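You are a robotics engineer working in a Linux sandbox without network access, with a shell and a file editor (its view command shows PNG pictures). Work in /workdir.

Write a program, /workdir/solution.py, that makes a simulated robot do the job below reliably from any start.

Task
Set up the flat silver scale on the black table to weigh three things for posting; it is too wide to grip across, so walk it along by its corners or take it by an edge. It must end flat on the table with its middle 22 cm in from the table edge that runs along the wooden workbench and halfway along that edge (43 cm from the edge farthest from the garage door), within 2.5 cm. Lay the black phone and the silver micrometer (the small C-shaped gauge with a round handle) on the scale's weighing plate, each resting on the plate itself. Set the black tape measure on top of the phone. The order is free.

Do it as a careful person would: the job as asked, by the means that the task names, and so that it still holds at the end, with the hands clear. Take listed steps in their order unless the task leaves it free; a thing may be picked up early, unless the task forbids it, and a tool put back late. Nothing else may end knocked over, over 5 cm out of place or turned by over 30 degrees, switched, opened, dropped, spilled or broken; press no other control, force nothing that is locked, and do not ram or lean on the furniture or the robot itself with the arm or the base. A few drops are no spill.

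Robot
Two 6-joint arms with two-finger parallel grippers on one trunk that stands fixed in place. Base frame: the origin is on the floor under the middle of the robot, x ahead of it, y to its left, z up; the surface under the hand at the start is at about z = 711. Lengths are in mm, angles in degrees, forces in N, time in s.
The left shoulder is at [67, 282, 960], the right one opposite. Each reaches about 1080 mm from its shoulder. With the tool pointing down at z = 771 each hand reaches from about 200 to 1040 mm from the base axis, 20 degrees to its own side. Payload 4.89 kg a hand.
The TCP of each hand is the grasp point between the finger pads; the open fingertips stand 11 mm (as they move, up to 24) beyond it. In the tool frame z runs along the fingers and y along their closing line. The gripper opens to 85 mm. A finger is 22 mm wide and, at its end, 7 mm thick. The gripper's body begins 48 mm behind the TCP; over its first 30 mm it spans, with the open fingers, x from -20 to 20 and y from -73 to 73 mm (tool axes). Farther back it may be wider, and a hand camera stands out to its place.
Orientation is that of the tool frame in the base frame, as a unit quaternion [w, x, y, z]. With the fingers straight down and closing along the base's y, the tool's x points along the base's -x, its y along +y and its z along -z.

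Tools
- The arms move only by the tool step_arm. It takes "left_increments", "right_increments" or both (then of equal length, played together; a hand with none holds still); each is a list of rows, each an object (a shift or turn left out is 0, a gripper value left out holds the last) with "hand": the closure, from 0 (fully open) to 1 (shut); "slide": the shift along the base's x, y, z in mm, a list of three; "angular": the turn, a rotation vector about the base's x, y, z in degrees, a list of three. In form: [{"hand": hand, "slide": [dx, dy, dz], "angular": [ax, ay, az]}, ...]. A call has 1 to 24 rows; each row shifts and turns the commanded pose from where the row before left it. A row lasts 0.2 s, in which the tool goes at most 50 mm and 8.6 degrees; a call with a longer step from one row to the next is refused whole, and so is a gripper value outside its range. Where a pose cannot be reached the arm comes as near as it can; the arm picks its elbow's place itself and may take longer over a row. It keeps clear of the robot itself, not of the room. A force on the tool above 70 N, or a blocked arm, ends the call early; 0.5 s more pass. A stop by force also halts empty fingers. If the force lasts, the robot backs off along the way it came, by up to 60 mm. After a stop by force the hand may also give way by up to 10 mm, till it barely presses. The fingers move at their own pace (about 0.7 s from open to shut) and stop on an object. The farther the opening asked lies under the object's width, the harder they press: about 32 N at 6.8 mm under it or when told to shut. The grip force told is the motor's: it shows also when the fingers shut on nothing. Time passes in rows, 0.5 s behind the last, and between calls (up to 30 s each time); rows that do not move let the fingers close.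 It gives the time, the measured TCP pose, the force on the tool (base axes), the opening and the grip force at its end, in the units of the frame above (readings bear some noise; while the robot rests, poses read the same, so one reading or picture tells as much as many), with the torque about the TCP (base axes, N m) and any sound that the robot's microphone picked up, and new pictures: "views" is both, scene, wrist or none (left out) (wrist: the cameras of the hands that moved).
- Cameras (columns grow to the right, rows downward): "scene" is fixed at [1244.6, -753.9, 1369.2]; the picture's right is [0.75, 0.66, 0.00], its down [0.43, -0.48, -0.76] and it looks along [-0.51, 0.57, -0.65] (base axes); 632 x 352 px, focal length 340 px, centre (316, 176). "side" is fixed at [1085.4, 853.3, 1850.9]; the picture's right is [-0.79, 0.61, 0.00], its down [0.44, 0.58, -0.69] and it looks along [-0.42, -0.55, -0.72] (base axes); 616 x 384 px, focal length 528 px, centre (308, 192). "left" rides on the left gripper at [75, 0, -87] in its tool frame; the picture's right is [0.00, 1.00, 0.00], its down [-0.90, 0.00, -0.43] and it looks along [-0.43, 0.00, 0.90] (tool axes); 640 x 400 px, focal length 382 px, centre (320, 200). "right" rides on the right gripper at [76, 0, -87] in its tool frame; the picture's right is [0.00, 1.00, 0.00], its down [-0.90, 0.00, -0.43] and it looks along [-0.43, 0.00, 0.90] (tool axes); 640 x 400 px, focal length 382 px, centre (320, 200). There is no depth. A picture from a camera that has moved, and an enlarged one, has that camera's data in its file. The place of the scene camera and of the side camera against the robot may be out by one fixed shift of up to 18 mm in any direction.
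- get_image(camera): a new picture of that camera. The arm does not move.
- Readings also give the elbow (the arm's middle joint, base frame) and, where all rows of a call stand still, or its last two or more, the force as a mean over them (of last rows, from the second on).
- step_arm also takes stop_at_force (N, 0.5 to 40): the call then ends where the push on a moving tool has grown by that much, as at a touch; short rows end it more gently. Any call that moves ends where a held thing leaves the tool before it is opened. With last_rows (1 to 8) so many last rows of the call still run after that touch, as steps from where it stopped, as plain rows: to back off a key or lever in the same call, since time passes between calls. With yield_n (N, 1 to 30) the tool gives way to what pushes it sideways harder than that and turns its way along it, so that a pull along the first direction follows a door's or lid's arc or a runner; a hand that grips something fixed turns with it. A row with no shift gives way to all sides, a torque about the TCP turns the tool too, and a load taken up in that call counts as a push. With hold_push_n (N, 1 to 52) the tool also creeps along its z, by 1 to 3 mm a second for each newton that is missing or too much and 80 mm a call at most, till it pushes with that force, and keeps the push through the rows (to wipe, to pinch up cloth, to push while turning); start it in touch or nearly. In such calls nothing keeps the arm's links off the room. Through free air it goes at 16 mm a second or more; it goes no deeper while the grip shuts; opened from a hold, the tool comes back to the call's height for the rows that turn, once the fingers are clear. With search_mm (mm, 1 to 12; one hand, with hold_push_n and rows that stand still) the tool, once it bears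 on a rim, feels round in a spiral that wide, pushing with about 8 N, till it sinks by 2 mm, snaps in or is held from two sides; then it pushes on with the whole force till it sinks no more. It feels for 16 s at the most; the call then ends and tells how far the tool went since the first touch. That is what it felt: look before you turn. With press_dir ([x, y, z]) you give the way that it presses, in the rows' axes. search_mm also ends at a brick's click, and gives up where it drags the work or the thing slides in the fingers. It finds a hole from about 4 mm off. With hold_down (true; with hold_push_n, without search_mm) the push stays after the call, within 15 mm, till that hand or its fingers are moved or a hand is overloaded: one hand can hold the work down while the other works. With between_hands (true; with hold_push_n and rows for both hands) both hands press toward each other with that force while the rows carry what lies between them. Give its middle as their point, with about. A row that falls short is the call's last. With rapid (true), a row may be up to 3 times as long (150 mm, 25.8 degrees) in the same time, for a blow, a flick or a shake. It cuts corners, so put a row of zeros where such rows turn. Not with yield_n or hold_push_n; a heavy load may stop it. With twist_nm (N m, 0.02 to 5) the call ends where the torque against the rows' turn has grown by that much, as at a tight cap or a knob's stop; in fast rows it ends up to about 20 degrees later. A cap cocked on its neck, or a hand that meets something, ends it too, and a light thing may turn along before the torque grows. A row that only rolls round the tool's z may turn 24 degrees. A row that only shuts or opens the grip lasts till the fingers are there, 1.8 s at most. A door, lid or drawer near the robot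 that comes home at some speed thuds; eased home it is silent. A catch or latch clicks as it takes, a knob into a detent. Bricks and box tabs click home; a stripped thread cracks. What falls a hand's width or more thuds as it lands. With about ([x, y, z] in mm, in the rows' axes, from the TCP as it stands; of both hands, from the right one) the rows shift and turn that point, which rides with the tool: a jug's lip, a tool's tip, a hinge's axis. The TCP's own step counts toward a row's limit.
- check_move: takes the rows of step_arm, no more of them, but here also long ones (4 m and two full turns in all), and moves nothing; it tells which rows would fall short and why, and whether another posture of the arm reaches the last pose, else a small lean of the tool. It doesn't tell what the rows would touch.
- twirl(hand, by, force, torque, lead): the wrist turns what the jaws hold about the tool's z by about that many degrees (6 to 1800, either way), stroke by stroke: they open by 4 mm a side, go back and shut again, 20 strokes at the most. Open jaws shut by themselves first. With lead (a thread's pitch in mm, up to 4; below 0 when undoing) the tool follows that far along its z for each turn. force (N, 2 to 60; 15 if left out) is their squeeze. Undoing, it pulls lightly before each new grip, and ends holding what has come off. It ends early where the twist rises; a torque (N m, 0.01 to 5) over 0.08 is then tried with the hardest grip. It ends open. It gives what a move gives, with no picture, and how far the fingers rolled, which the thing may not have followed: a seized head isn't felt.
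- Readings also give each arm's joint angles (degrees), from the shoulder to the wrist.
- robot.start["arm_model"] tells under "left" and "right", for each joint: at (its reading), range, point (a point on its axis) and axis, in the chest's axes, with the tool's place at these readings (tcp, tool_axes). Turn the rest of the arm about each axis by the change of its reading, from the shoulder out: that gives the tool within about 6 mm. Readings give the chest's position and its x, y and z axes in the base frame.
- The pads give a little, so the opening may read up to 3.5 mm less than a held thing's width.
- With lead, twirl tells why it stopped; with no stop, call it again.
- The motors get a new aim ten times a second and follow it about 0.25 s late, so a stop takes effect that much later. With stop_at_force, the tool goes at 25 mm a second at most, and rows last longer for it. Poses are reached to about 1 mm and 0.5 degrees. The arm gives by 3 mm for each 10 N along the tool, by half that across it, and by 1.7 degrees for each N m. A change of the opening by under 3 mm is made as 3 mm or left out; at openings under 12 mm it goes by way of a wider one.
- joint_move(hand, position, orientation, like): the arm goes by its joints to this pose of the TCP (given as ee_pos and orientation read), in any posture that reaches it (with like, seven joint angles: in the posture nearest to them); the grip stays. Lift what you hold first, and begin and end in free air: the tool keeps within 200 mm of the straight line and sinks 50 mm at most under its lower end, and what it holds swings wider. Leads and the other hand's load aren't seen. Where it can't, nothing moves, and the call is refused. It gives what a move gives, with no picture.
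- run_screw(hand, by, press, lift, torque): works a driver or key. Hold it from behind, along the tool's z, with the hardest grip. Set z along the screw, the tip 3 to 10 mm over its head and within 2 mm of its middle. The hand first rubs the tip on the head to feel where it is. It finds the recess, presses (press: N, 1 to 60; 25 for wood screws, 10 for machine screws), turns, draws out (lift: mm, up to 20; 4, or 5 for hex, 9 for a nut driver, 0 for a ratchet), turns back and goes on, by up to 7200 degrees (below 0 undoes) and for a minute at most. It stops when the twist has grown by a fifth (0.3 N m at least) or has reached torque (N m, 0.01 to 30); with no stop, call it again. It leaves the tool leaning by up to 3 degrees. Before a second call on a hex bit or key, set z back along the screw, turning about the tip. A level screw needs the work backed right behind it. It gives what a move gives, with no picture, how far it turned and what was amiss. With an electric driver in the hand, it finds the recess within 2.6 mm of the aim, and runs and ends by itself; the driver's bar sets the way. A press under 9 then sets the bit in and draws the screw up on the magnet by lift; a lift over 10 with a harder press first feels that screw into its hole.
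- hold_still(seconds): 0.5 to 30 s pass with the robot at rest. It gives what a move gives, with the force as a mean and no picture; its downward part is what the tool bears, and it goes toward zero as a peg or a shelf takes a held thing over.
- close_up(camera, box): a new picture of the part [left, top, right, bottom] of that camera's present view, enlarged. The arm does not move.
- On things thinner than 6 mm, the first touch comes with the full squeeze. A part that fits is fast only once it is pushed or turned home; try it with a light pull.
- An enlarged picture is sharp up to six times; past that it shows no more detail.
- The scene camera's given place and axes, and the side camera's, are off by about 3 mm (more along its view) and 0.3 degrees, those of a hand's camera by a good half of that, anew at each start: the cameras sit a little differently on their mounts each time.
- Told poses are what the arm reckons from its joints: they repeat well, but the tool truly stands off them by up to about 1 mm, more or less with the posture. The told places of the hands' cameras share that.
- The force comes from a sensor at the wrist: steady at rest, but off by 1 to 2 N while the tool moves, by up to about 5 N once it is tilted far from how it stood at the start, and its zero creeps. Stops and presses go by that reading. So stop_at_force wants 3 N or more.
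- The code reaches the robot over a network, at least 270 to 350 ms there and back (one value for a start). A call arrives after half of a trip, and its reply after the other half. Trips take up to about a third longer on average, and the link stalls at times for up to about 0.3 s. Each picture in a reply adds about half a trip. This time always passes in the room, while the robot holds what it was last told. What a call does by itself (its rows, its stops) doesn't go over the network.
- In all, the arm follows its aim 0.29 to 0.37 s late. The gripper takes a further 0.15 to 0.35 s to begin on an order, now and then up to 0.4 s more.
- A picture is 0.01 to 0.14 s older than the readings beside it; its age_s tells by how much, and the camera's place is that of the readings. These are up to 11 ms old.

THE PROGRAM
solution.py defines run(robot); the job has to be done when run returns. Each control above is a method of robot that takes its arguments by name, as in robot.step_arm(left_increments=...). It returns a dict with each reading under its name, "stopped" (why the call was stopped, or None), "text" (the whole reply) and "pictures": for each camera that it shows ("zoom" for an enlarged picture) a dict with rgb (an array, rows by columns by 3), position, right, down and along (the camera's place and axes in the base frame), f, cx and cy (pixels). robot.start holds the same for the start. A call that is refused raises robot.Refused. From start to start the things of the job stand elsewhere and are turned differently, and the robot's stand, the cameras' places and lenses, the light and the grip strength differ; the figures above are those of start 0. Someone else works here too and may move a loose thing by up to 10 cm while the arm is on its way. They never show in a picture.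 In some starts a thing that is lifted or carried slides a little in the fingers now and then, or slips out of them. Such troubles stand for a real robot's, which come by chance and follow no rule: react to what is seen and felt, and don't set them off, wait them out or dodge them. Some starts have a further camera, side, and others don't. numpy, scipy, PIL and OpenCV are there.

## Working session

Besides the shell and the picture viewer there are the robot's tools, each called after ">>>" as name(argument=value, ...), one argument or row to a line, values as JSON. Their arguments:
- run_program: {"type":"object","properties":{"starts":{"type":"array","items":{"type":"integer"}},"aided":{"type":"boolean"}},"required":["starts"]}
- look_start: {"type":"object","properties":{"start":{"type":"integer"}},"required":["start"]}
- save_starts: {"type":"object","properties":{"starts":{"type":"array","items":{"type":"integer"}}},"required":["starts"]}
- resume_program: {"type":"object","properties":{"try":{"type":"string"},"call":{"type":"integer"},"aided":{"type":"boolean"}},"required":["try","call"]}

Start 0 reads:
time: 0.0
left_ee_pos: [527.7, 308.1, 971.6]
left_orientation: [-0.001, 0.0, 1.0, 0.0]
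left_ft_force: [0.0, 0.0, 0.0]
left_ft_torque: [0.0, 0.0, 0.0]
left_grip_width: 85.1
left_gripper_force: 0.0
left_joint angles: [-2.7, 1.3, 0.0, 114.6, 115.8, 90.0, -2.7]
left_elbow: [70.0, 413.0, 1385.0]
right_ee_pos: [552.0, -101.4, 970.1]
right_orientation: [0.001, 0.001, 1.0, -0.001]
right_ft_force: [0.0, 0.0, 0.0]
right_ft_torque: [0.0, 0.0, 0.0]
right_grip_width: 85.1
right_gripper_force: 0.0
right_joint angles: [19.8, 15.2, 0.0, 98.5, 113.8, 90.1, 19.9]
right_elbow: [162.8, -376.1, 1370.0]
chest position: [0.1, 0.1, 960.0]
chest axes: [[1.0, 0.0, 0.0], [0.0, 1.0, 0.0], [0.0, 0.0, 1.0]]
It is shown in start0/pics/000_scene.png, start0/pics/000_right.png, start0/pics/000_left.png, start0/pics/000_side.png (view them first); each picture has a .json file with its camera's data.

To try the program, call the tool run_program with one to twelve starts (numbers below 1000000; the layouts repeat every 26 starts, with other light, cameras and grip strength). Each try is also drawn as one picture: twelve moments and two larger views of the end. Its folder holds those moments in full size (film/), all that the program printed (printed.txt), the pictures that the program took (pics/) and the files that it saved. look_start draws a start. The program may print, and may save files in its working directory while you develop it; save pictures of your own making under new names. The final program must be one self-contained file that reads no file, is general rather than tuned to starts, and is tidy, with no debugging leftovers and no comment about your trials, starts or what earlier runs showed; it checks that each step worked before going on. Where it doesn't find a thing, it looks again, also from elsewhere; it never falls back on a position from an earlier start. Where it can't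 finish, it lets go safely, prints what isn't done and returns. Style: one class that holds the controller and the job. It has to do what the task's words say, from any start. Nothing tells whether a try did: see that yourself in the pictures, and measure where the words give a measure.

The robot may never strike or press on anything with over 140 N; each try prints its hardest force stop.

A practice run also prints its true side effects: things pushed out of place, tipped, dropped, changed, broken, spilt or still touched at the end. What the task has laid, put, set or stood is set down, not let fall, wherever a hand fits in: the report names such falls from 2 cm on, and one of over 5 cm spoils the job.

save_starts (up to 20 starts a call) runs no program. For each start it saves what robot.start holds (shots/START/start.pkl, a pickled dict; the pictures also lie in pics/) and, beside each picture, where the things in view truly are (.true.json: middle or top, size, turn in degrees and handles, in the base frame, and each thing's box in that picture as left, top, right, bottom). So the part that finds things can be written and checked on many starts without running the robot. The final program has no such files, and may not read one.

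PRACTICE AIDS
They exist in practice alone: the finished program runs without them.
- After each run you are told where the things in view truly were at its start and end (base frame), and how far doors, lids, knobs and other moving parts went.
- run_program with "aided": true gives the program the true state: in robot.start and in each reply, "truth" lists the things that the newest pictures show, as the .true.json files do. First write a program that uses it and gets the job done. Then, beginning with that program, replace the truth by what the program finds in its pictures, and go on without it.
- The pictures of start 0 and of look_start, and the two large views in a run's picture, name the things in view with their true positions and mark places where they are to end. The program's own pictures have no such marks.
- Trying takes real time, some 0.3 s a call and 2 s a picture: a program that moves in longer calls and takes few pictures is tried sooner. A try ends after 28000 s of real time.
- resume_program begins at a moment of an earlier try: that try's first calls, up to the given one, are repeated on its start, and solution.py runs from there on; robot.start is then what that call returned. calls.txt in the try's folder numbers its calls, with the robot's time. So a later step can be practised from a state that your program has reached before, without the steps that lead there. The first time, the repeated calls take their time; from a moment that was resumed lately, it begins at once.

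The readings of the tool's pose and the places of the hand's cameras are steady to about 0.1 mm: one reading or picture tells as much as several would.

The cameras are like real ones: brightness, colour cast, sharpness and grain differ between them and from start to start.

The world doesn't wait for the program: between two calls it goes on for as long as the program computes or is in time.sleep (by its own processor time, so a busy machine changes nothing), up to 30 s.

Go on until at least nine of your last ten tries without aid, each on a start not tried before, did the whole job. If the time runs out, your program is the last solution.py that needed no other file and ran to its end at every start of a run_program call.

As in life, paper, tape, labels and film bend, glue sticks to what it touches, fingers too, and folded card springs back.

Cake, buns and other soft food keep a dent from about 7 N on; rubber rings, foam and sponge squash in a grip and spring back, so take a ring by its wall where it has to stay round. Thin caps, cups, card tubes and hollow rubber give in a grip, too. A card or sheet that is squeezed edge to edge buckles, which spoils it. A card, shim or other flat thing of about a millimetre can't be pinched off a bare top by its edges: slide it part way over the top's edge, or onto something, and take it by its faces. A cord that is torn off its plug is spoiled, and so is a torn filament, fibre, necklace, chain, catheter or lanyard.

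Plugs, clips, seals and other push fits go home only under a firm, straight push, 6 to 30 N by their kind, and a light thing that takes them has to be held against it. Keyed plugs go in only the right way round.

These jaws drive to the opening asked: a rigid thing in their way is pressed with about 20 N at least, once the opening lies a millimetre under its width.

```bash
cd /workdir; ls -laR . | head -50; cat start0/pics/*.json; nproc; free -g; python3 -c "import cv2, numpy, scipy; print(cv2.__version__, numpy.__version__, scipy.__version__)"; pip list 2>/dev/null
```

```text
.:
total 16
drwxr-xr-x  4 agent agent 4096 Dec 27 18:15 .
drwxr-xr-x 22 root  root  4096 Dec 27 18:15 ..
drwxr-xr-x  2 agent agent 4096 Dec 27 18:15 pics
drwxr-xr-x  3 agent agent 4096 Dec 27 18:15 start0

./pics:
total 8
drwxr-xr-x 2 agent agent 4096 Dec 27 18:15 .
drwxr-xr-x 4 agent agent 4096 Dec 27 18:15 ..

./start0:
total 12
drwxr-xr-x 3 agent agent 4096 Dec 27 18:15 .
drwxr-xr-x 4 agent agent 4096 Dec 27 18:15 ..
drwxr-xr-x 2 agent agent 4096 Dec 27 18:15 pics

./start0/pics:
total 1548
drwxr-xr-x 2 agent agent   4096 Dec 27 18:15 .
drwxr-xr-x 3 agent agent   4096 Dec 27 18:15 ..
-rw-r--r-- 1 agent agent    194 Jan  1  1970 000_left.json
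-rw-r--r-- 1 agent agent 346911 Jan  1  1970 000_left.png
-rw-r--r-- 1 agent agent    195 Jan  1  1970 000_right.json
-rw-r--r-- 1 agent agent 383243 Jan  1  1970 000_right.png
-rw-r--r-- 1 agent agent    196 Jan  1  1970 000_scene.json
-rw-r--r-- 1 agent agent 406579 Jan  1  1970 000_scene.png
-rw-r--r-- 1 agent agent    196 Jan  1  1970 000_side.json
-rw-r--r-- 1 agent agent 413983 Jan  1  1970 000_side.png
{"position": [453.2, 307.5, 1059.1], "right": [0.0005, 1.0, -0.0019], "down": [0.9032, 0.0004, 0.4293], "along": [0.4293, -0.0019, -0.9032], "f": 381.7, "cx": 320.0, "cy": 200.0, "age_s": 0.105}{"position": [475.4, -100.6, 1056.7], "right": [0.003, 1.0, -0.0034], "down": [0.9019, -0.0012, 0.4318], "along": [0.4318, -0.0043, -0.9019], "f": 381.7, "cx": 320.0, "cy": 200.0, "age_s": 0.079}{"position": [1244.6, -753.9, 1369.2], "right": [0.7493, 0.6622, 0.0], "down": [0.4273, -0.4835, -0.764], "along": [-0.5059, 0.5725, -0.6452], "f": 339.5, "cx": 316.0, "cy": 176.0, "age_s": 0.098}{"position": [1085.4, 853.3, 1850.9], "right": [-0.7938, 0.6082, 0.0], "down": [0.4408, 0.5753, -0.6891], "along": [-0.4191, -0.547, -0.7247], "f": 527.5, "cx": 308.0, "cy": 192.0, "age_s": 0.096}2
               total        used        free      shared  buff/cache   available
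Mem:               3           0           3           0           0           3
Swap:              0           0           0
4.12.0 2.3.5 1.16.1
```

View /workdir/start0/pics/000_scene.png

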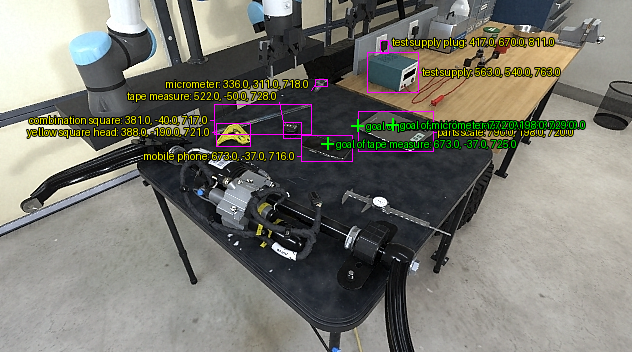

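View /workdir/start0/pics/000_side.png

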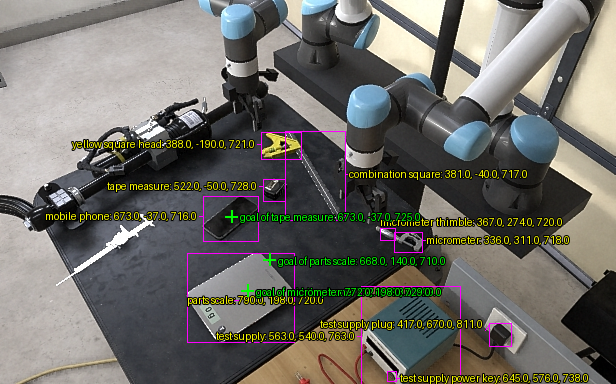

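View /workdir/start0/pics/000_left.png

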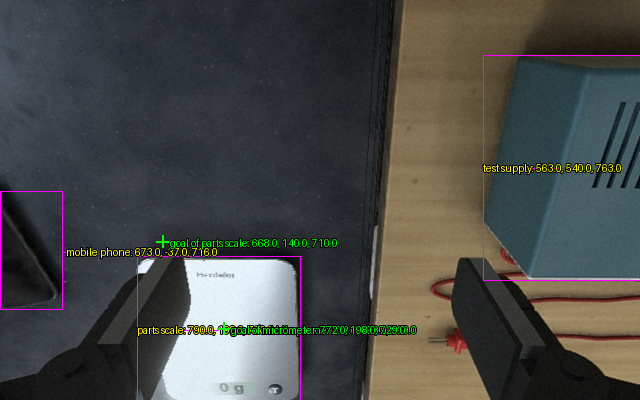

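View /workdir/start0/pics/000_right.png

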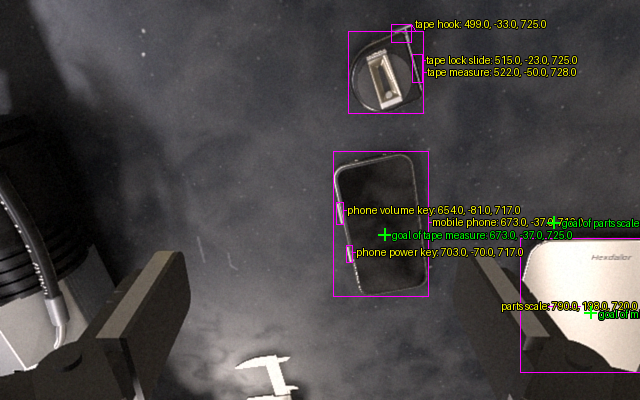

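>>> save_starts(
  starts=[0,1,2,3,4,5,6,7,8,9,10,11,12,13,14,15,16,17,18,19],
)

```text
shots/0: start.pkl, pics/000_scene.true.json, pics/000_right.true.json, pics/000_left.true.json, pics/000_side.true.json
shots/1: start.pkl, pics/000_scene.true.json, pics/000_right.true.json, pics/000_left.true.json, pics/000_side.true.json
shots/2: start.pkl, pics/000_scene.true.json, pics/000_right.true.json, pics/000_left.true.json, pics/000_side.true.json
shots/3: start.pkl, pics/000_scene.true.json, pics/000_right.true.json, pics/000_left.true.json, pics/000_side.true.json
shots/4: start.pkl, pics/000_scene.true.json, pics/000_right.true.json, pics/000_left.true.json, pics/000_side.true.json
shots/5: start.pkl, pics/000_scene.true.json, pics/000_right.true.json, pics/000_left.true.json, pics/000_side.true.json
shots/6: start.pkl, pics/000_scene.true.json, pics/000_right.true.json, pics/000_left.true.json, pics/000_side.true.json
shots/7: start.pkl, pics/000_scene.true.json, pics/000_right.true.json, pics/000_left.true.json, pics/000_side.true.json
shots/8: start.pkl, pics/000_scene.true.json, pics/000_right.true.json, pics/000_left.true.json, pics/000_side.true.json
shots/9: start.pkl, pics/000_scene.true.json, pics/000_right.true.json, pics/000_left.true.json, pics/000_side.true.json
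shots/10: start.pkl, pics/000_scene.true.json, pics/000_right.true.json, pics/000_left.true.json, pics/000_side.true.json
shots/11: start.pkl, pics/000_scene.true.json, pics/000_right.true.json, pics/000_left.true.json, pics/000_side.true.json
shots/12: start.pkl, pics/000_scene.true.json, pics/000_right.true.json, pics/000_left.true.json, pics/000_side.true.json
shots/13: start.pkl, pics/000_scene.true.json, pics/000_right.true.json, pics/000_left.true.json, pics/000_side.true.json
shots/14: start.pkl, pics/000_scene.true.json, pics/000_right.true.json, pics/000_left.true.json, pics/000_side.true.json
shots/15: start.pkl, pics/000_scene.true.json, pics/000_right.true.json, pics/000_left.true.json, pics/000_side.true.json
shots/16: start.pkl, pics/000_scene.true.json, pics/000_right.true.json, pics/000_left.true.json, pics/000_side.true.json
shots/17: start.pkl, pics/000_scene.true.json, pics/000_right.true.json, pics/000_left.true.json, pics/000_side.true.json
shots/18: start.pkl, pics/000_scene.true.json, pics/000_right.true.json, pics/000_left.true.json, pics/000_side.true.json
shots/19: start.pkl, pics/000_scene.true.json, pics/000_right.true.json, pics/000_left.true.json, pics/000_side.true.json
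```

>>> save_starts(
  starts=[20,21,22,23,24,25,26,27,28,29,30,31,32,33,34,35,36,37,38,39],
)

```text
shots/20: start.pkl, pics/000_scene.true.json, pics/000_right.true.json, pics/000_left.true.json, pics/000_side.true.json
shots/21: start.pkl, pics/000_scene.true.json, pics/000_right.true.json, pics/000_left.true.json, pics/000_side.true.json
shots/22: start.pkl, pics/000_scene.true.json, pics/000_right.true.json, pics/000_left.true.json, pics/000_side.true.json
shots/23: start.pkl, pics/000_scene.true.json, pics/000_right.true.json, pics/000_left.true.json, pics/000_side.true.json
shots/24: start.pkl, pics/000_scene.true.json, pics/000_right.true.json, pics/000_left.true.json, pics/000_side.true.json
shots/25: start.pkl, pics/000_scene.true.json, pics/000_right.true.json, pics/000_left.true.json, pics/000_side.true.json
shots/26: start.pkl, pics/000_scene.true.json, pics/000_right.true.json, pics/000_left.true.json, pics/000_side.true.json
shots/27: start.pkl, pics/000_scene.true.json, pics/000_right.true.json, pics/000_left.true.json, pics/000_side.true.json
shots/28: start.pkl, pics/000_scene.true.json, pics/000_right.true.json, pics/000_left.true.json, pics/000_side.true.json
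shots/29: start.pkl, pics/000_scene.true.json, pics/000_right.true.json, pics/000_left.true.json, pics/000_side.true.json
shots/30: start.pkl, pics/000_scene.true.json, pics/000_right.true.json, pics/000_left.true.json, pics/000_side.true.json
shots/31: start.pkl, pics/000_scene.true.json, pics/000_right.true.json, pics/000_left.true.json, pics/000_side.true.json
shots/32: start.pkl, pics/000_scene.true.json, pics/000_right.true.json, pics/000_left.true.json, pics/000_side.true.json
shots/33: start.pkl, pics/000_scene.true.json, pics/000_right.true.json, pics/000_left.true.json, pics/000_side.true.json
shots/34: start.pkl, pics/000_scene.true.json, pics/000_right.true.json, pics/000_left.true.json, pics/000_side.true.json
shots/35: start.pkl, pics/000_scene.true.json, pics/000_right.true.json, pics/000_left.true.json, pics/000_side.true.json
shots/36: start.pkl, pics/000_scene.true.json, pics/000_right.true.json, pics/000_left.true.json, pics/000_side.true.json
shots/37: start.pkl, pics/000_scene.true.json, pics/000_right.true.json, pics/000_left.true.json, pics/000_side.true.json
shots/38: start.pkl, pics/000_scene.true.json, pics/000_right.true.json, pics/000_left.true.json, pics/000_side.true.json
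shots/39: start.pkl, pics/000_scene.true.json, pics/000_right.true.json, pics/000_left.true.json, pics/000_side.true.json
```

```bash
cd /workdir; ls -R shots/0; python3 -c "
import pickle
d=pickle.load(open('shots/0/start.pkl','rb'))
for k,v in d.items():
    if k=='pictures':
        for c,p in v.items(): print(c,{a:(b if a!='rgb' else b.shape) for a,b in p.items()})
    else: print(k,':',v)
"; cat shots/0/pics/000_side.true.json; echo; cat shots/0/pics/000_right.true.json
```

```text
shots/0:
pics
start.pkl

shots/0/pics:
000_left.json
000_left.png
000_left.true.json
000_right.json
000_right.png
000_right.true.json
000_scene.json
000_scene.png
000_scene.true.json
000_side.json
000_side.png
000_side.true.json
stopped : None
text : time: 0.0
left_ee_pos: [527.7, 308.1, 971.6]
left_orientation: [-0.001, 0.0, 1.0, 0.0]
left_ft_force: [0.0, 0.0, 0.0]
left_ft_torque: [0.0, 0.0, 0.0]
left_grip_width: 85.1
left_gripper_force: 0.0
left_joint angles: [-2.7, 1.3, 0.0, 114.6, 115.8, 90.0, -2.7]
left_elbow: [70.0, 413.0, 1385.0]
right_ee_pos: [552.0, -101.4, 970.1]
right_orientation: [0.001, 0.001, 1.0, -0.001]
right_ft_force: [0.0, 0.0, 0.0]
right_ft_torque: [0.0, 0.0, 0.0]
right_grip_width: 85.1
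right_gripper_force: 0.0
right_joint angles: [19.8, 15.2, 0.0, 98.5, 113.8, 90.1, 19.9]
right_elbow: [162.8, -376.1, 1370.0]
chest position: [0.1, 0.1, 960.0]
chest axes: [[1.0, 0.0, 0.0], [0.0, 1.0, 0.0], [0.0, 0.0, 1.0]]
time : 0.0
left_ee_pos : [527.7, 308.1, 971.6]
left_orientation : [-0.001, 0.0, 1.0, 0.0]
left_ft_force : [0.0, 0.0, 0.0]
left_ft_torque : [0.0, 0.0, 0.0]
left_grip_width : 85.1
left_gripper_force : 0.0
left_joint angles : [-2.7, 1.3, 0.0, 114.6, 115.8, 90.0, -2.7]
left_elbow : [70.0, 413.0, 1385.0]
right_ee_pos : [552.0, -101.4, 970.1]
right_orientation : [0.001, 0.001, 1.0, -0.001]
right_ft_force : [0.0, 0.0, 0.0]
right_ft_torque : [0.0, 0.0, 0.0]
right_grip_width : 85.1
right_gripper_force : 0.0
right_joint angles : [19.8, 15.2, 0.0, 98.5, 113.8, 90.1, 19.9]
right_elbow : [162.8, -376.1, 1370.0]
chest position : [0.1, 0.1, 960.0]
chest axes : [[1.0, 0.0, 0.0], [0.0, 1.0, 0.0], [0.0, 0.0, 1.0]]
scene {'position': array([1244.6, -753.9, 1369.2]), 'right': array([0.7493, 0.6622, 0.    ]), 'down': array([ 0.4273, -0.4835, -0.764 ]), 'along': array([-0.5059,  0.5725, -0.6452]), 'f': 339.5, 'cx': 316.0, 'cy': 176.0, 'age_s': 0.098, 'rgb': (352, 632, 3)}
right {'position': array([ 475.4, -100.6, 1056.7]), 'right': array([ 0.003 ,  1.    , -0.0034]), 'down': array([ 0.9019, -0.0012,  0.4318]), 'along': array([ 0.4318, -0.0043, -0.9019]), 'f': 381.7, 'cx': 320.0, 'cy': 200.0, 'age_s': 0.079, 'rgb': (400, 640, 3)}
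left {'position': array([ 453.2,  307.5, 1059.1]), 'right': array([ 5.0e-04,  1.0e+00, -1.9e-03]), 'down': array([9.032e-01, 4.000e-04, 4.293e-01]), 'along': array([ 0.4293, -0.0019, -0.9032]), 'f': 381.7, 'cx': 320.0, 'cy': 200.0, 'age_s': 0.105, 'rgb': (400, 640, 3)}
side {'position': array([1085.4,  853.3, 1850.9]), 'right': array([-0.7938,  0.6082,  0.    ]), 'down': array([ 0.4408,  0.5753, -0.6891]), 'along': array([-0.4191, -0.547 , -0.7247]), 'f': 527.5, 'cx': 308.0, 'cy': 192.0, 'age_s': 0.096, 'rgb': (384, 616, 3)}
arm_model : {'left': {'at': [-2.74, 1.29, 0.0, 114.61, 115.84, 90.0, -2.72], 'range': [[-170.0, 170.0], [-95.0, 112.0], [0.0, 0.0], [2.0, 164.0], [-66.0, 273.0], [-170.0, 170.0], [-175.0, 175.0]], 'point': [[60.0, 420.0, 0.0], [66.6, 282.2, 0.0], [66.6, 282.2, 0.0], [69.9, 413.5, 424.9], [422.1, 430.3, 253.7], [428.2, 303.4, 253.7], [528.0, 308.2, 153.6]], 'axis': [[0.0, 0.0, -1.0], [-0.0477, 0.9989, 0.0], [0.0, 0.0, 0.0], [-0.0477, 0.9989, 0.0], [0.0477, -0.9989, 0.0], [0.9989, 0.0477, -0.0011], [0.0011, 0.0001, 1.0]], 'slides': [False, False, False, False, False, False, False], 'tcp': [527.8, 308.2, 11.5], 'tool_axes': [[-1.0, -0.0002, 0.0011], [-0.0002, 1.0, -0.0001], [-0.0011, -0.0001, -1.0]]}, 'right': {'at': [19.77, 15.24, 0.0, 98.53, 113.84, 90.11, 19.88], 'range': [[-170.0, 170.0], [-95.0, 112.0], [0.0, 0.0], [2.0, 164.0], [-66.0, 273.0], [-170.0, 170.0], [-175.0, 175.0]], 'point': [[60.0, -420.0, 0.0], [13.3, -290.1, 0.0], [13.3, -290.1, 0.0], [162.8, -375.6, 410.1], [500.4, -254.3, 252.1], [457.4, -134.8, 252.1], [551.7, -101.1, 152.2]], 'axis': [[0.0, 0.0, 1.0], [-0.3382, 0.9411, 0.0], [0.0, 0.0, 0.0], [-0.3382, 0.9411, 0.0], [0.3382, -0.9411, 0.0], [-0.9411, -0.3382, -0.0012], [0.0018, -0.0015, -1.0]], 'slides': [False, False, False, False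, False, False, False], 'tcp': [552.0, -101.3, 10.1], 'tool_axes': [[-1.0, 0.0019, -0.0018], [0.0019, 1.0, -0.0015], [0.0018, -0.0015, -1.0]]}}
{"time_s": 0.0, "things": [{"name": "parts scale", "centre": [790.0, 198.0, 720.0], "size": [170.0, 220.0, 18.0], "yaw": 90.0, "tilt": 0, "foot_top_z": [711.0, 729.0], "box": [187, 253, 294, 342]}, {"name": "black card table", "top": [666.0, -66.0, 711.0], "size": [800.0, 800.0], "yaw": 90.0}, {"name": "mobile phone", "centre": [673.0, -37.0, 716.0], "size": [158.0, 77.0, 11.0], "yaw": 13.0, "tilt": 0, "foot_top_z": [711.0, 722.0], "box": [203, 196, 258, 241]}, {"name": "parts scale pan", "top": [772.0, 198.0, 729.0], "size": [146.0, 140.0], "yaw": 90.0}, {"name": "micrometer", "centre": [336.0, 311.0, 718.0], "size": [100.0, 48.0, 13.0], "yaw": 109.0, "tilt": 3, "foot_top_z": [709.0, 727.0], "box": [394, 232, 422, 252]}, {"name": "tape measure", "centre": [522.0, -50.0, 728.0], "size": [56.0, 54.0, 33.0], "yaw": -158.0, "tilt": 0, "foot_top_z": [711.0, 744.0], "box": [263, 179, 285, 201]}, {"name": "tape hook", "centre": [499.0, -33.0, 725.0], "handles": [[483.0, -33.0, 725.0]], "moves": "slides", "axis": [-0.93, -0.38, 0.0], "now": -0.0, "shut_open": [0.0, 210.0]}, {"name": "tape lock slide", "centre": [515.0, -23.0, 725.0], "handles": [[514.0, -22.0, 725.0]], "moves": "slides", "axis": [-0.93, -0.38, 0.0], "now": 0.0, "shut_open": [0.0, 6.0]}, {"name": "phone volume key", "centre": [654.0, -81.0, 717.0], "moves": "slides", "axis": [-0.22, 0.98, 0.0], "now": -0.0, "shut_open": [0.0, 1.0]}, {"name": "phone power key", "centre": [703.0, -70.0, 717.0], "moves": "slides", "axis": [-0.22, 0.98, 0.0], "now": -0.0, "shut_open": [0.0, 1.0]}, {"name": "micrometer thimble", "centre": [367.0, 274.0, 720.0], "handles": [[371.0, 264.0, 721.0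]], "moves": "turns", "axis": [0.33, -0.94, 0.04], "pivot": [370.0, 266.0, 721.0], "now": 1441.2, "shut_open": [0.0, 18000.0], "box": [380, 228, 395, 240]}, {"name": "yellow square head", "centre": [388.0, -190.0, 721.0], "handles": [[429.0, -177.0, 724.0]], "moves": "slides", "axis": [0.25, 0.97, -0.03], "now": -0.0, "shut_open": [-20.0, 301.0], "box": [261, 132, 301, 159]}, {"name": "combination square", "centre": [381.0, -40.0, 717.0], "size": [394.0, 24.0, 2.0], "yaw": 76.0, "tilt": 1, "foot_top_z": [711.0, 723.0], "box": [285, 131, 345, 220]}, {"name": "test supply", "centre": [563.0, 540.0, 763.0], "size": [136.0, 166.0, 104.0], "yaw": 90.0, "tilt": 0, "foot_top_z": [711.0, 815.0], "box": [361, 286, 460, 384]}, {"name": "test supply power key", "centre": [645.0, 576.0, 738.0], "handles": [[646.0, 576.0, 738.0]], "moves": "slides", "axis": [-1.0, 0.0, 0.0], "now": -0.0, "shut_open": [0.0, 2.0], "box": [387, 371, 396, 381]}, {"name": "test supply plug", "centre": [417.0, 670.0, 811.0], "size": [36.0, 40.0, 43.0], "yaw": 90.0, "tilt": 90, "foot_top_z": [791.0, 831.0], "box": [489, 323, 511, 346]}]}
{"time_s": 0.0, "things": [{"name": "parts scale", "centre": [790.0, 198.0, 720.0], "size": [170.0, 220.0, 18.0], "yaw": 90.0, "tilt": 0, "foot_top_z": [711.0, 729.0], "box": [520, 238, 640, 372]}, {"name": "black card table", "top": [666.0, -66.0, 711.0], "size": [800.0, 800.0], "yaw": 90.0}, {"name": "mobile phone", "centre": [673.0, -37.0, 716.0], "size": [158.0, 77.0, 11.0], "yaw": 13.0, "tilt": 0, "foot_top_z": [711.0, 722.0], "box": [333, 151, 428, 296]}, {"name": "parts scale pan", "top": [772.0, 198.0, 729.0], "size": [146.0, 140.0], "yaw": 90.0}, {"name": "micrometer", "centre": [336.0, 311.0, 718.0], "size": [100.0, 48.0, 13.0], "yaw": 109.0, "tilt": 3, "foot_top_z":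 [709.0, 727.0]}, {"name": "tape measure", "centre": [522.0, -50.0, 728.0], "size": [56.0, 54.0, 33.0], "yaw": -158.0, "tilt": 0, "foot_top_z": [711.0, 744.0], "box": [348, 31, 423, 113]}, {"name": "tape hook", "centre": [499.0, -33.0, 725.0], "handles": [[483.0, -33.0, 725.0]], "moves": "slides", "axis": [-0.93, -0.38, 0.0], "now": -0.0, "shut_open": [0.0, 210.0], "box": [391, 24, 411, 42]}, {"name": "tape lock slide", "centre": [515.0, -23.0, 725.0], "handles": [[514.0, -22.0, 725.0]], "moves": "slides", "axis": [-0.93, -0.38, 0.0], "now": 0.0, "shut_open": [0.0, 6.0], "box": [412, 54, 422, 82]}, {"name": "phone volume key", "centre": [654.0, -81.0, 717.0], "moves": "slides", "axis": [-0.22, 0.98, 0.0], "now": -0.0, "shut_open": [0.0, 1.0], "box": [336, 202, 343, 224]}, {"name": "phone power key", "centre": [703.0, -70.0, 717.0], "moves": "slides", "axis": [-0.22, 0.98, 0.0], "now": -0.0, "shut_open": [0.0, 1.0], "box": [346, 245, 352, 262]}, {"name": "micrometer thimble", "centre": [367.0, 274.0, 720.0], "handles": [[371.0, 264.0, 721.0]], "moves": "turns", "axis": [0.33, -0.94, 0.04], "pivot": [370.0, 266.0, 721.0], "now": 1441.2, "shut_open": [0.0, 18000.0]}, {"name": "yellow square head", "centre": [388.0, -190.0, 721.0], "handles": [[429.0, -177.0, 724.0]], "moves": "slides", "axis": [0.25, 0.97, -0.03], "now": -0.0, "shut_open": [-20.0, 301.0]}, {"name": "combination square", "centre": [381.0, -40.0, 717.0], "size": [394.0, 24.0, 2.0], "yaw": 76.0, "tilt": 1, "foot_top_z": [711.0, 723.0]}, {"name": "test supply", "centre": [563.0, 540.0, 763.0], "size": [136.0, 166.0, 104.0], "yaw": 90.0, "tilt": 0, "foot_top_z": [711.0, 815.0]}, {"name": "test supply power key", "centre": [645.0, 576.0, 738.0], "handles": [[646.0, 576.0, 738.0]], "moves": "slides", "axis": [-1.0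, 0.0, 0.0], "now": -0.0, "shut_open": [0.0, 2.0]}, {"name": "test supply plug", "centre": [417.0, 670.0, 811.0], "size": [36.0, 40.0, 43.0], "yaw": 90.0, "tilt": 90, "foot_top_z": [791.0, 831.0]}]}
```

```bash
cd /workdir; cat > tab.py <<'E'
import json,pickle,glob,sys
import numpy as np
def truth(s):
    T={}
    for f in glob.glob(f'shots/{s}/pics/*.true.json'):
        for t in json.load(open(f))['things']:
            T.setdefault(t['name'],t)
    return T
if __name__=='__main__':
  names=set()
  for s in range(40):
    T=truth(s); names|=set(T)
    d=pickle.load(open(f'shots/{s}/start.pkl','rb'))
    def f(n):
        t=T.get(n)
        if not t: return 'none'.ljust(20)
        c=t.get('centre',t.get('top'))
        return f"{c[0]:4.0f},{c[1]:4.0f},{c[2]:3.0f}/{t['yaw']:4.0f}"
    print(s,'tab',f('black card table'),'sc',f('parts scale'),'ph',f('mobile phone'),'mi',f('micrometer'),'tp',f('tape measure'),'sq',f('combination square'), list(d['pictures']) if len(d['pictures'])<4 else '')
  print(names)
  for s in range(40):
    T=truth(s)
    d=pickle.load(open(f'shots/{s}/start.pkl','rb'))
    print(s,[T[n]['size'] for n in ['parts scale','mobile phone','micrometer','tape measure','black card table'] if n in T], d['left_ee_pos'],d['right_ee_pos'],d['pictures']['scene']['position'],d['pictures']['scene']['f'],d['pictures']['left']['f'],d['pictures']['left']['rgb'].shape)
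E
python3 tab.py
```

```text
0 tab  666, -66,711/  90 sc  790, 198,720/  90 ph  673, -37,716/  13 mi  336, 311,718/ 109 tp  522, -50,728/-158 sq  381, -40,717/  76 
1 tab  616, -66,711/  90 sc  887,  31,720/  90 ph  675, -46,716/ -14 mi  267, 224,718/-143 tp  468, -24,728/ -66 sq  331, -40,717/  76 
2 tab  716, -66,711/  90 sc 1030,  85,720/  90 ph  718, -52,716/-179 mi  488, 326,718/ 117 tp  580, -80,728/ -86 sq none                 
3 tab  666, -66,711/  90 sc 1020,  52,720/  90 ph  747,-131,716/  22 mi  288, 222,718/  97 tp  549,-134,728/-161 sq  381, -40,717/  76 
4 tab  666, -16,711/  90 sc  826, 144,720/  90 ph  733, -25,716/-170 mi  668, 345,718/  -5 tp  524, -80,728/-163 sq  381,  10,717/  76 
5 tab  666, -66,711/  90 sc  884, 204,720/  90 ph  704, -78,716/ -40 mi  370, 327,718/   7 tp  550, -62,728/ 169 sq  381, -40,717/  76 
6 tab  666, -66,711/  90 sc  889, 172,720/  90 ph  736, -50,716/ -10 mi  390, 237,718/ -90 tp  530,-148,728/ 139 sq none                 
7 tab  716, -16,711/  90 sc  936,  54,720/  90 ph  711, -35,716/ 104 mi  322, 283,718/ 149 tp  597, -77,728/ 111 sq none                 
8 tab  716, -66,711/  90 sc  816, 219,720/  90 ph  713, -64,716/   9 mi  449, 219,718/  93 tp  556,-144,728/ 115 sq none                 
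9 tab  666, -66,711/  90 sc 1008, 261,720/  90 ph  709, -37,716/  -2 mi  495, 261,718/ 118 tp  557, -91,728/ 165 sq none                 
10 tab  666, -66,711/  90 sc  898, 229,720/  90 ph  731, -66,716/  97 mi  404, 226,718/  -3 tp  601,-109,728/-154 sq  381, -40,717/  76 
11 tab  616, -66,711/  90 sc  970, 201,720/  90 ph  651, -87,716/  56 mi  464, 195,718/  80 tp  481,-120,728/  90 sq none                 
12 tab  666, -16,711/  90 sc  901, 343,720/  90 ph  788,  11,716/ 178 mi  351, 314,718/ 159 tp  652, -70,728/ -90 sq  381,  10,717/  76 
13 tab  616, -66,711/  90 sc  714, 283,720/  90 ph  525, -50,716/ -22 mi  417, 230,718/ 172 tp  485,-199,728/  42 sq none                 
14 tab  716, -66,711/  90 sc  927, 205,720/  90 ph  628, -41,716/ -15 mi  445, 313,718/  50 tp  562,-149,728/-165 sq  431, -40,717/  76 
15 tab  716, -16,711/  90 sc 1067, 293,720/  90 ph  785, -19,716/-155 mi  471, 297,718/ 170 tp  572,  -8,728/ -39 sq  431,  10,717/  76 
16 tab  666, -16,711/  90 sc  994, 179,720/  90 ph  637, -15,716/ 156 mi  360, 343,718/ -44 tp  487,-108,728/ 175 sq none                 
17 tab  666, -66,711/  90 sc  921, 158,720/  90 ph  703,-108,716/ -58 mi  659, 325,718/   9 tp  532, -64,728/ -84 sq none                 
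18 tab  666, -16,711/  90 sc  862, 302,720/  90 ph  579, -11,716/ 147 mi  430, 381,718/   5 tp  535,-149,728/  42 sq  381,  10,717/  76 
19 tab  666, -66,711/  90 sc  891,  42,720/  90 ph  590, -34,716/  -3 mi  356, 274,718/ -32 tp  594,-149,728/ 127 sq none                 
20 tab  666, -66,711/  90 sc 1016, 179,720/  90 ph  736,-138,716/ 180 mi  388, 292,718/-106 tp  536,-107,728/-144 sq none                 
21 tab  666, -66,711/  90 sc  790, 266,720/  90 ph  742, -64,716/ -37 mi  455, 251,718/  40 tp  543, -56,728/  76 sq none                 
22 tab  716, -66,711/  90 sc  887, 208,720/  90 ph  837, -87,716/ -94 mi  510, 221,718/-130 tp  571,-124,728/  15 sq  431, -40,717/  76 
23 tab  716, -66,711/  90 sc  920, 155,720/  90 ph  713,-103,716/-134 mi  563,  79,718/  82 tp  579,-115,728/-164 sq  431, -40,717/  76 
24 tab  666, -16,711/  90 sc  822, 116,720/  90 ph  705, -80,716/ -13 mi  404, 383,718/-178 tp  556, -86,728/-120 sq  381,  10,717/  76 
25 tab  616, -66,711/  90 sc  751, 290,720/  90 ph  669,-103,716/  54 mi  475, 302,718/ 164 tp  518,-121,728/-179 sq none                 
26 tab  666, -66,711/  90 sc  790, 198,720/  90 ph  673, -37,716/  13 mi  336, 311,718/ 109 tp  522, -50,728/-158 sq none                 
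27 tab  616, -66,711/  90 sc  887,  31,720/  90 ph  675, -46,716/ -14 mi  267, 224,718/-143 tp  468, -24,728/ -66 sq none                 
28 tab  716, -66,711/  90 sc 1030,  85,720/  90 ph  718, -52,716/-179 mi  488, 326,718/ 117 tp  580, -80,728/ -86 sq  431, -40,717/  76 
29 tab  666, -66,711/  90 sc 1020,  52,720/  90 ph  747,-131,716/  22 mi  288, 222,718/  97 tp  549,-134,728/-161 sq  381, -40,717/  76 
30 tab  666, -16,711/  90 sc  826, 144,720/  90 ph  733, -25,716/-170 mi  668, 345,718/  -5 tp  524, -80,728/-163 sq none                 
31 tab  666, -66,711/  90 sc  884, 204,720/  90 ph  704, -78,716/ -40 mi  370, 327,718/   7 tp  550, -62,728/ 169 sq none                 
32 tab  666, -66,711/  90 sc  889, 172,720/  90 ph  736, -50,716/ -10 mi  390, 237,718/ -90 tp  530,-148,728/ 139 sq  381, -40,717/  76 
33 tab  716, -16,711/  90 sc  936,  54,720/  90 ph  711, -35,716/ 104 mi  322, 283,718/ 149 tp  597, -77,728/ 111 sq none                 
34 tab  716, -66,711/  90 sc  816, 219,720/  90 ph  713, -64,716/   9 mi  449, 219,718/  93 tp  556,-144,728/ 115 sq none                 
35 tab  666, -66,711/  90 sc 1008, 261,720/  90 ph  709, -37,716/  -2 mi  495, 261,718/ 118 tp  557, -91,728/ 165 sq none                 
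36 tab  666, -66,711/  90 sc  898, 229,720/  90 ph  731, -66,716/  97 mi  404, 226,718/  -3 tp  601,-109,728/-154 sq none                 
37 tab  616, -66,711/  90 sc  970, 201,720/  90 ph  651, -87,716/  56 mi  464, 195,718/  80 tp  481,-120,728/  90 sq none                 
38 tab  666, -16,711/  90 sc  901, 343,720/  90 ph  788,  11,716/ 178 mi  351, 314,718/ 159 tp  652, -70,728/ -90 sq  381,  10,717/  76 
39 tab  616, -66,711/  90 sc  714, 283,720/  90 ph  525, -50,716/ -22 mi  417, 230,718/ 172 tp  485,-198,728/  42 sq none                 
{'two-core probe lead', 'test supply plug', 'tape measure', 'parts scale', 'micrometer ratchet', 'dial caliper', 'yellow square head', 'sway bar', 'black card table', 'loom connector', 'short bush bracket', 'test supply power key', 'red test probe', 'phone volume key', 'square lock nut', 'phone power key', 'caliper thumb wheel', 'tape hook', 'micrometer spindle', 'mobile phone', 'tape lock slide', 'blue bleed nipple cap', 'parts scale pan', 'test supply cord', 'caliper slider', 'loom tail', 'parts scale tare button', 'combination square', 'test supply', 'micrometer', 'micrometer thimble'}
0 [[170.0, 220.0, 18.0], [158.0, 77.0, 11.0], [100.0, 48.0, 13.0], [56.0, 54.0, 33.0], [800.0, 800.0]] [527.7, 308.1, 971.6] [552.0, -101.4, 970.1] [1244.6 -753.9 1369.2] 339.5 381.7 (400, 640, 3)
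1 [[170.0, 220.0, 18.0], [158.0, 77.0, 11.0], [100.0, 48.0, 13.0], [56.0, 54.0, 33.0], [800.0, 800.0]] [602.2, 364.6, 1000.4] [546.7, -123.4, 934.0] [1438.6   -4.2 1493.5] 423.2 381.7 (400, 640, 3)
2 [[170.0, 220.0, 18.0], [158.0, 77.0, 11.0], [100.0, 48.0, 13.0], [56.0, 54.0, 33.0], [800.0, 800.0]] [526.9, 356.0, 1020.6] [638.1, -206.4, 982.2] [1356.2 -129.9 1687.9] 352.6 381.7 (400, 640, 3)
3 [[170.0, 220.0, 18.0], [158.0, 77.0, 11.0], [100.0, 48.0, 13.0], [56.0, 54.0, 33.0], [800.0, 800.0]] [670.1, 370.3, 1018.7] [629.1, -162.9, 987.3] [ 933.5 -837.1 1485.9] 364.5 381.7 (400, 640, 3)
4 [[170.0, 220.0, 18.0], [158.0, 77.0, 11.0], [100.0, 48.0, 13.0], [56.0, 54.0, 33.0], [800.0, 800.0]] [564.2, 406.0, 1005.0] [544.4, -131.9, 1013.1] [1482.8  -59.2 1493.7] 438.3 381.7 (400, 640, 3)
5 [[170.0, 220.0, 18.0], [158.0, 77.0, 11.0], [100.0, 48.0, 13.0], [56.0, 54.0, 33.0], [800.0, 800.0]] [674.7, 371.6, 991.2] [534.0, -172.9, 982.1] [1302.7  509.5 1473.7] 473.3 381.7 (400, 640, 3)
6 [[170.0, 220.0, 18.0], [158.0, 77.0, 11.0], [100.0, 48.0, 13.0], [56.0, 54.0, 33.0], [800.0, 800.0]] [581.6, 366.1, 1023.6] [610.8, -220.8, 1006.1] [1392.5 -178.5 1597. ] 352.1 381.7 (400, 640, 3)
7 [[170.0, 220.0, 18.0], [158.0, 77.0, 11.0], [100.0, 48.0, 13.0], [56.0, 54.0, 33.0], [800.0, 800.0]] [524.0, 342.5, 1002.0] [625.0, -248.9, 1003.2] [1529.2  121.1 1472.4] 471.4 381.7 (400, 640, 3)
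8 [[170.0, 220.0, 18.0], [158.0, 77.0, 11.0], [100.0, 48.0, 13.0], [56.0, 54.0, 33.0], [800.0, 800.0]] [644.2, 448.9, 999.1] [642.1, -195.4, 942.6] [1591.3  -14.3 1469.4] 431.2 381.7 (400, 640, 3)
9 [[170.0, 220.0, 18.0], [158.0, 77.0, 11.0], [100.0, 48.0, 13.0], [56.0, 54.0, 33.0], [800.0, 800.0]] [504.1, 389.4, 1015.9] [642.8, -208.7, 937.5] [1380.1 -146.5 1624.7] 353.9 381.7 (400, 640, 3)
10 [[170.0, 220.0, 18.0], [158.0, 77.0, 11.0], [100.0, 48.0, 13.0], [56.0, 54.0, 33.0], [800.0, 800.0]] [653.2, 446.9, 988.1] [569.2, -196.2, 972.6] [1286.5 -689.9 1406.7] 324.8 381.7 (400, 640, 3)
11 [[170.0, 220.0, 18.0], [158.0, 77.0, 11.0], [100.0, 48.0, 13.0], [56.0, 54.0, 33.0], [800.0, 800.0]] [630.2, 292.5, 967.9] [579.9, -216.5, 984.4] [1310.3  103.7 1625.8] 333.5 381.7 (400, 640, 3)
12 [[170.0, 220.0, 18.0], [158.0, 77.0, 11.0], [100.0, 48.0, 13.0], [56.0, 54.0, 33.0], [800.0, 800.0]] [465.0, 390.3, 974.9] [645.9, -60.7, 922.2] [1286.4  563.8 1495.1] 422.5 381.7 (400, 640, 3)
13 [[170.0, 220.0, 18.0], [158.0, 77.0, 11.0], [100.0, 48.0, 13.0], [56.0, 54.0, 33.0], [800.0, 800.0]] [649.8, 415.5, 929.1] [556.1, -70.5, 1019.5] [1378.8  341.6 1491.9] 483.6 381.7 (400, 640, 3)
14 [[170.0, 220.0, 18.0], [158.0, 77.0, 11.0], [100.0, 48.0, 13.0], [56.0, 54.0, 33.0], [800.0, 800.0]] [560.4, 357.6, 928.5] [639.7, -95.0, 940.3] [1240.  -484.5 1658. ] 308.6 381.7 (400, 640, 3)
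15 [[170.0, 220.0, 18.0], [158.0, 77.0, 11.0], [100.0, 48.0, 13.0], [56.0, 54.0, 33.0], [800.0, 800.0]] [470.6, 404.4, 990.2] [554.0, -86.3, 1008.0] [1358.9  207.8 1649.6] 324.0 381.7 (400, 640, 3)
16 [[170.0, 220.0, 18.0], [158.0, 77.0, 11.0], [100.0, 48.0, 13.0], [56.0, 54.0, 33.0], [800.0, 800.0]] [563.1, 336.5, 987.4] [707.1, -170.5, 934.5] [1712.    61.5 1764.1] 483.6 381.7 (400, 640, 3)
17 [[170.0, 220.0, 18.0], [158.0, 77.0, 11.0], [100.0, 48.0, 13.0], [56.0, 54.0, 33.0], [800.0, 800.0]] [634.0, 422.8, 957.2] [651.6, -113.0, 958.0] [1402.6  365.5 1517.9] 446.6 381.7 (400, 640, 3)
18 [[170.0, 220.0, 18.0], [158.0, 77.0, 11.0], [100.0, 48.0, 13.0], [56.0, 54.0, 33.0], [800.0, 800.0]] [592.3, 491.1, 998.7] [550.3, -103.7, 1028.2] [1248.6  591.5 1569.5] 437.2 381.7 (400, 640, 3)
19 [[170.0, 220.0, 18.0], [158.0, 77.0, 11.0], [100.0, 48.0, 13.0], [56.0, 54.0, 33.0], [800.0, 800.0]] [591.7, 346.8, 957.8] [670.7, -177.0, 1007.7] [1831.6    2.9 1599.9] 483.6 381.7 (400, 640, 3)
20 [[170.0, 220.0, 18.0], [158.0, 77.0, 11.0], [100.0, 48.0, 13.0], [56.0, 54.0, 33.0], [800.0, 800.0]] [625.3, 345.3, 940.3] [720.7, -250.0, 940.7] [1497.1  -49.2 1485.3] 370.4 381.7 (400, 640, 3)
21 [[170.0, 220.0, 18.0], [158.0, 77.0, 11.0], [100.0, 48.0, 13.0], [56.0, 54.0, 33.0], [800.0, 800.0]] [517.3, 329.6, 997.6] [692.1, -199.8, 1009.8] [1503.  -188.4 1449.3] 382.8 381.7 (400, 640, 3)
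22 [[170.0, 220.0, 18.0], [158.0, 77.0, 11.0], [100.0, 48.0, 13.0], [56.0, 54.0, 33.0], [800.0, 800.0]] [585.4, 287.6, 922.3] [653.3, -143.7, 936.2] [1089.6  439.5 1688.7] 443.6 381.7 (400, 640, 3)
23 [[170.0, 220.0, 18.0], [158.0, 77.0, 11.0], [100.0, 48.0, 13.0], [56.0, 54.0, 33.0], [800.0, 800.0]] [722.9, 296.7, 931.7] [557.2, -218.4, 924.4] [1247.1  507.9 1534.9] 478.8 381.7 (400, 640, 3)
24 [[170.0, 220.0, 18.0], [158.0, 77.0, 11.0], [100.0, 48.0, 13.0], [56.0, 54.0, 33.0], [800.0, 800.0]] [534.2, 305.1, 999.5] [535.0, -167.8, 946.3] [ 660.1  729.3 1623.5] 483.6 381.7 (400, 640, 3)
25 [[170.0, 220.0, 18.0], [158.0, 77.0, 11.0], [100.0, 48.0, 13.0], [56.0, 54.0, 33.0], [800.0, 800.0]] [624.1, 370.3, 1010.9] [641.5, -83.9, 986.3] [1625.5 -390.5 1757.1] 483.6 381.7 (400, 640, 3)
26 [[170.0, 220.0, 18.0], [158.0, 77.0, 11.0], [100.0, 48.0, 13.0], [56.0, 54.0, 33.0], [800.0, 800.0]] [649.4, 403.7, 930.1] [665.2, -172.8, 925.9] [1476.9  -21.9 2014.2] 483.6 381.7 (400, 640, 3)
27 [[170.0, 220.0, 18.0], [158.0, 77.0, 11.0], [100.0, 48.0, 13.0], [56.0, 54.0, 33.0], [800.0, 800.0]] [669.6, 365.8, 964.5] [581.8, -179.7, 1015.7] [1289.9 -275.4 1625. ] 315.2 381.7 (400, 640, 3)
28 [[170.0, 220.0, 18.0], [158.0, 77.0, 11.0], [100.0, 48.0, 13.0], [56.0, 54.0, 33.0], [800.0, 800.0]] [573.2, 309.2, 948.0] [539.2, -153.1, 936.4] [1245.  -396.5 1696.7] 310.1 381.7 (400, 640, 3)
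29 [[170.0, 220.0, 18.0], [158.0, 77.0, 11.0], [100.0, 48.0, 13.0], [56.0, 54.0, 33.0], [800.0, 800.0]] [614.2, 265.2, 1006.8] [583.0, -164.6, 1003.1] [ 931.7  543.7 1680.7] 483.6 381.7 (400, 640, 3)
30 [[170.0, 220.0, 18.0], [158.0, 77.0, 11.0], [100.0, 48.0, 13.0], [56.0, 54.0, 33.0], [800.0, 800.0]] [603.7, 448.7, 998.6] [660.6, -224.2, 1008.9] [1010.2  711.5 1586.6] 483.6 381.7 (400, 640, 3)
31 [[170.0, 220.0, 18.0], [158.0, 77.0, 11.0], [100.0, 48.0, 13.0], [56.0, 54.0, 33.0], [800.0, 800.0]] [519.5, 329.6, 988.0] [677.9, -194.5, 991.9] [1241.9  205.  1692.5] 403.0 381.7 (400, 640, 3)
32 [[170.0, 220.0, 18.0], [158.0, 77.0, 11.0], [100.0, 48.0, 13.0], [56.0, 54.0, 33.0], [800.0, 800.0]] [554.3, 317.9, 998.0] [551.1, -103.6, 957.6] [1275.6 -487.8 1581.3] 306.6 381.7 (400, 640, 3)
33 [[170.0, 220.0, 18.0], [158.0, 77.0, 11.0], [100.0, 48.0, 13.0], [56.0, 54.0, 33.0], [800.0, 800.0]] [670.4, 296.1, 995.6] [659.0, -226.2, 933.8] [1415.7  -75.2 1617.2] 377.1 381.7 (400, 640, 3)
34 [[170.0, 220.0, 18.0], [158.0, 77.0, 11.0], [100.0, 48.0, 13.0], [56.0, 54.0, 33.0], [800.0, 800.0]] [524.4, 356.2, 982.5] [686.1, -184.4, 946.7] [1438.4   59.2 1598.5] 432.1 381.7 (400, 640, 3)
35 [[170.0, 220.0, 18.0], [158.0, 77.0, 11.0], [100.0, 48.0, 13.0], [56.0, 54.0, 33.0], [800.0, 800.0]] [650.7, 450.2, 979.9] [695.2, -166.9, 923.4] [1415.   178.4 1604.8] 357.3 381.7 (400, 640, 3)
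36 [[170.0, 220.0, 18.0], [158.0, 77.0, 11.0], [100.0, 48.0, 13.0], [56.0, 54.0, 33.0], [800.0, 800.0]] [600.7, 354.2, 1022.9] [696.3, -238.3, 958.5] [1309.  -406.  1600.1] 301.9 381.7 (400, 640, 3)
37 [[170.0, 220.0, 18.0], [158.0, 77.0, 11.0], [100.0, 48.0, 13.0], [56.0, 54.0, 33.0], [800.0, 800.0]] [652.1, 425.0, 1026.7] [574.5, -201.7, 1006.4] [1166.5 -323.6 1719.5] 302.1 381.7 (400, 640, 3)
38 [[170.0, 220.0, 18.0], [158.0, 77.0, 11.0], [100.0, 48.0, 13.0], [56.0, 54.0, 33.0], [800.0, 800.0]] [589.5, 474.4, 1024.2] [643.2, -68.7, 988.3] [1309.2  434.7 1606.2] 411.6 381.7 (400, 640, 3)
39 [[170.0, 220.0, 18.0], [158.0, 77.0, 11.0], [100.0, 48.0, 13.0], [56.0, 54.0, 33.0], [800.0, 800.0]] [658.9, 462.3, 926.6] [648.8, -96.4, 927.2] [1357.1 -328.6 1566.9] 340.3 381.7 (400, 640, 3)
```

```bash
cd /workdir; cat > mont.py <<'E'
import sys,pickle,cv2,numpy as np
def mont(ims,cols,out,size=None):
    if size: ims=[cv2.resize(i,size,interpolation=cv2.INTER_AREA) for i in ims]
    h=max(i.shape[0] for i in ims); w=max(i.shape[1] for i in ims)
    rows=(len(ims)+cols-1)//cols
    M=np.zeros((rows*h,cols*w,3),np.uint8)
    for k,i in enumerate(ims):
        if i.ndim==2: i=np.dstack([i]*3)
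        M[k//cols*h:k//cols*h+i.shape[0],k%cols*w:k%cols*w+i.shape[1]]=i
    cv2.imwrite(out,M[...,::-1])
if __name__=='__main__':
    cam=sys.argv[1]; ss=[int(a) for a in sys.argv[2:]]
    ims=[]
    for s in ss:
        d=pickle.load(open(f'shots/{s}/start.pkl','rb'))
        for c in cam.split(','):
            im=d['pictures'][c]['rgb'].copy()
            cv2.putText(im,f'{s} {c}',(5,20),0,0.6,(255,255,0),2)
            ims.append(im)
    mont(ims,3,'/tmp/m.png')
E
python3 mont.py scene 1 2 3 4 5 7 11 13 15
```

```text
(no output)
```

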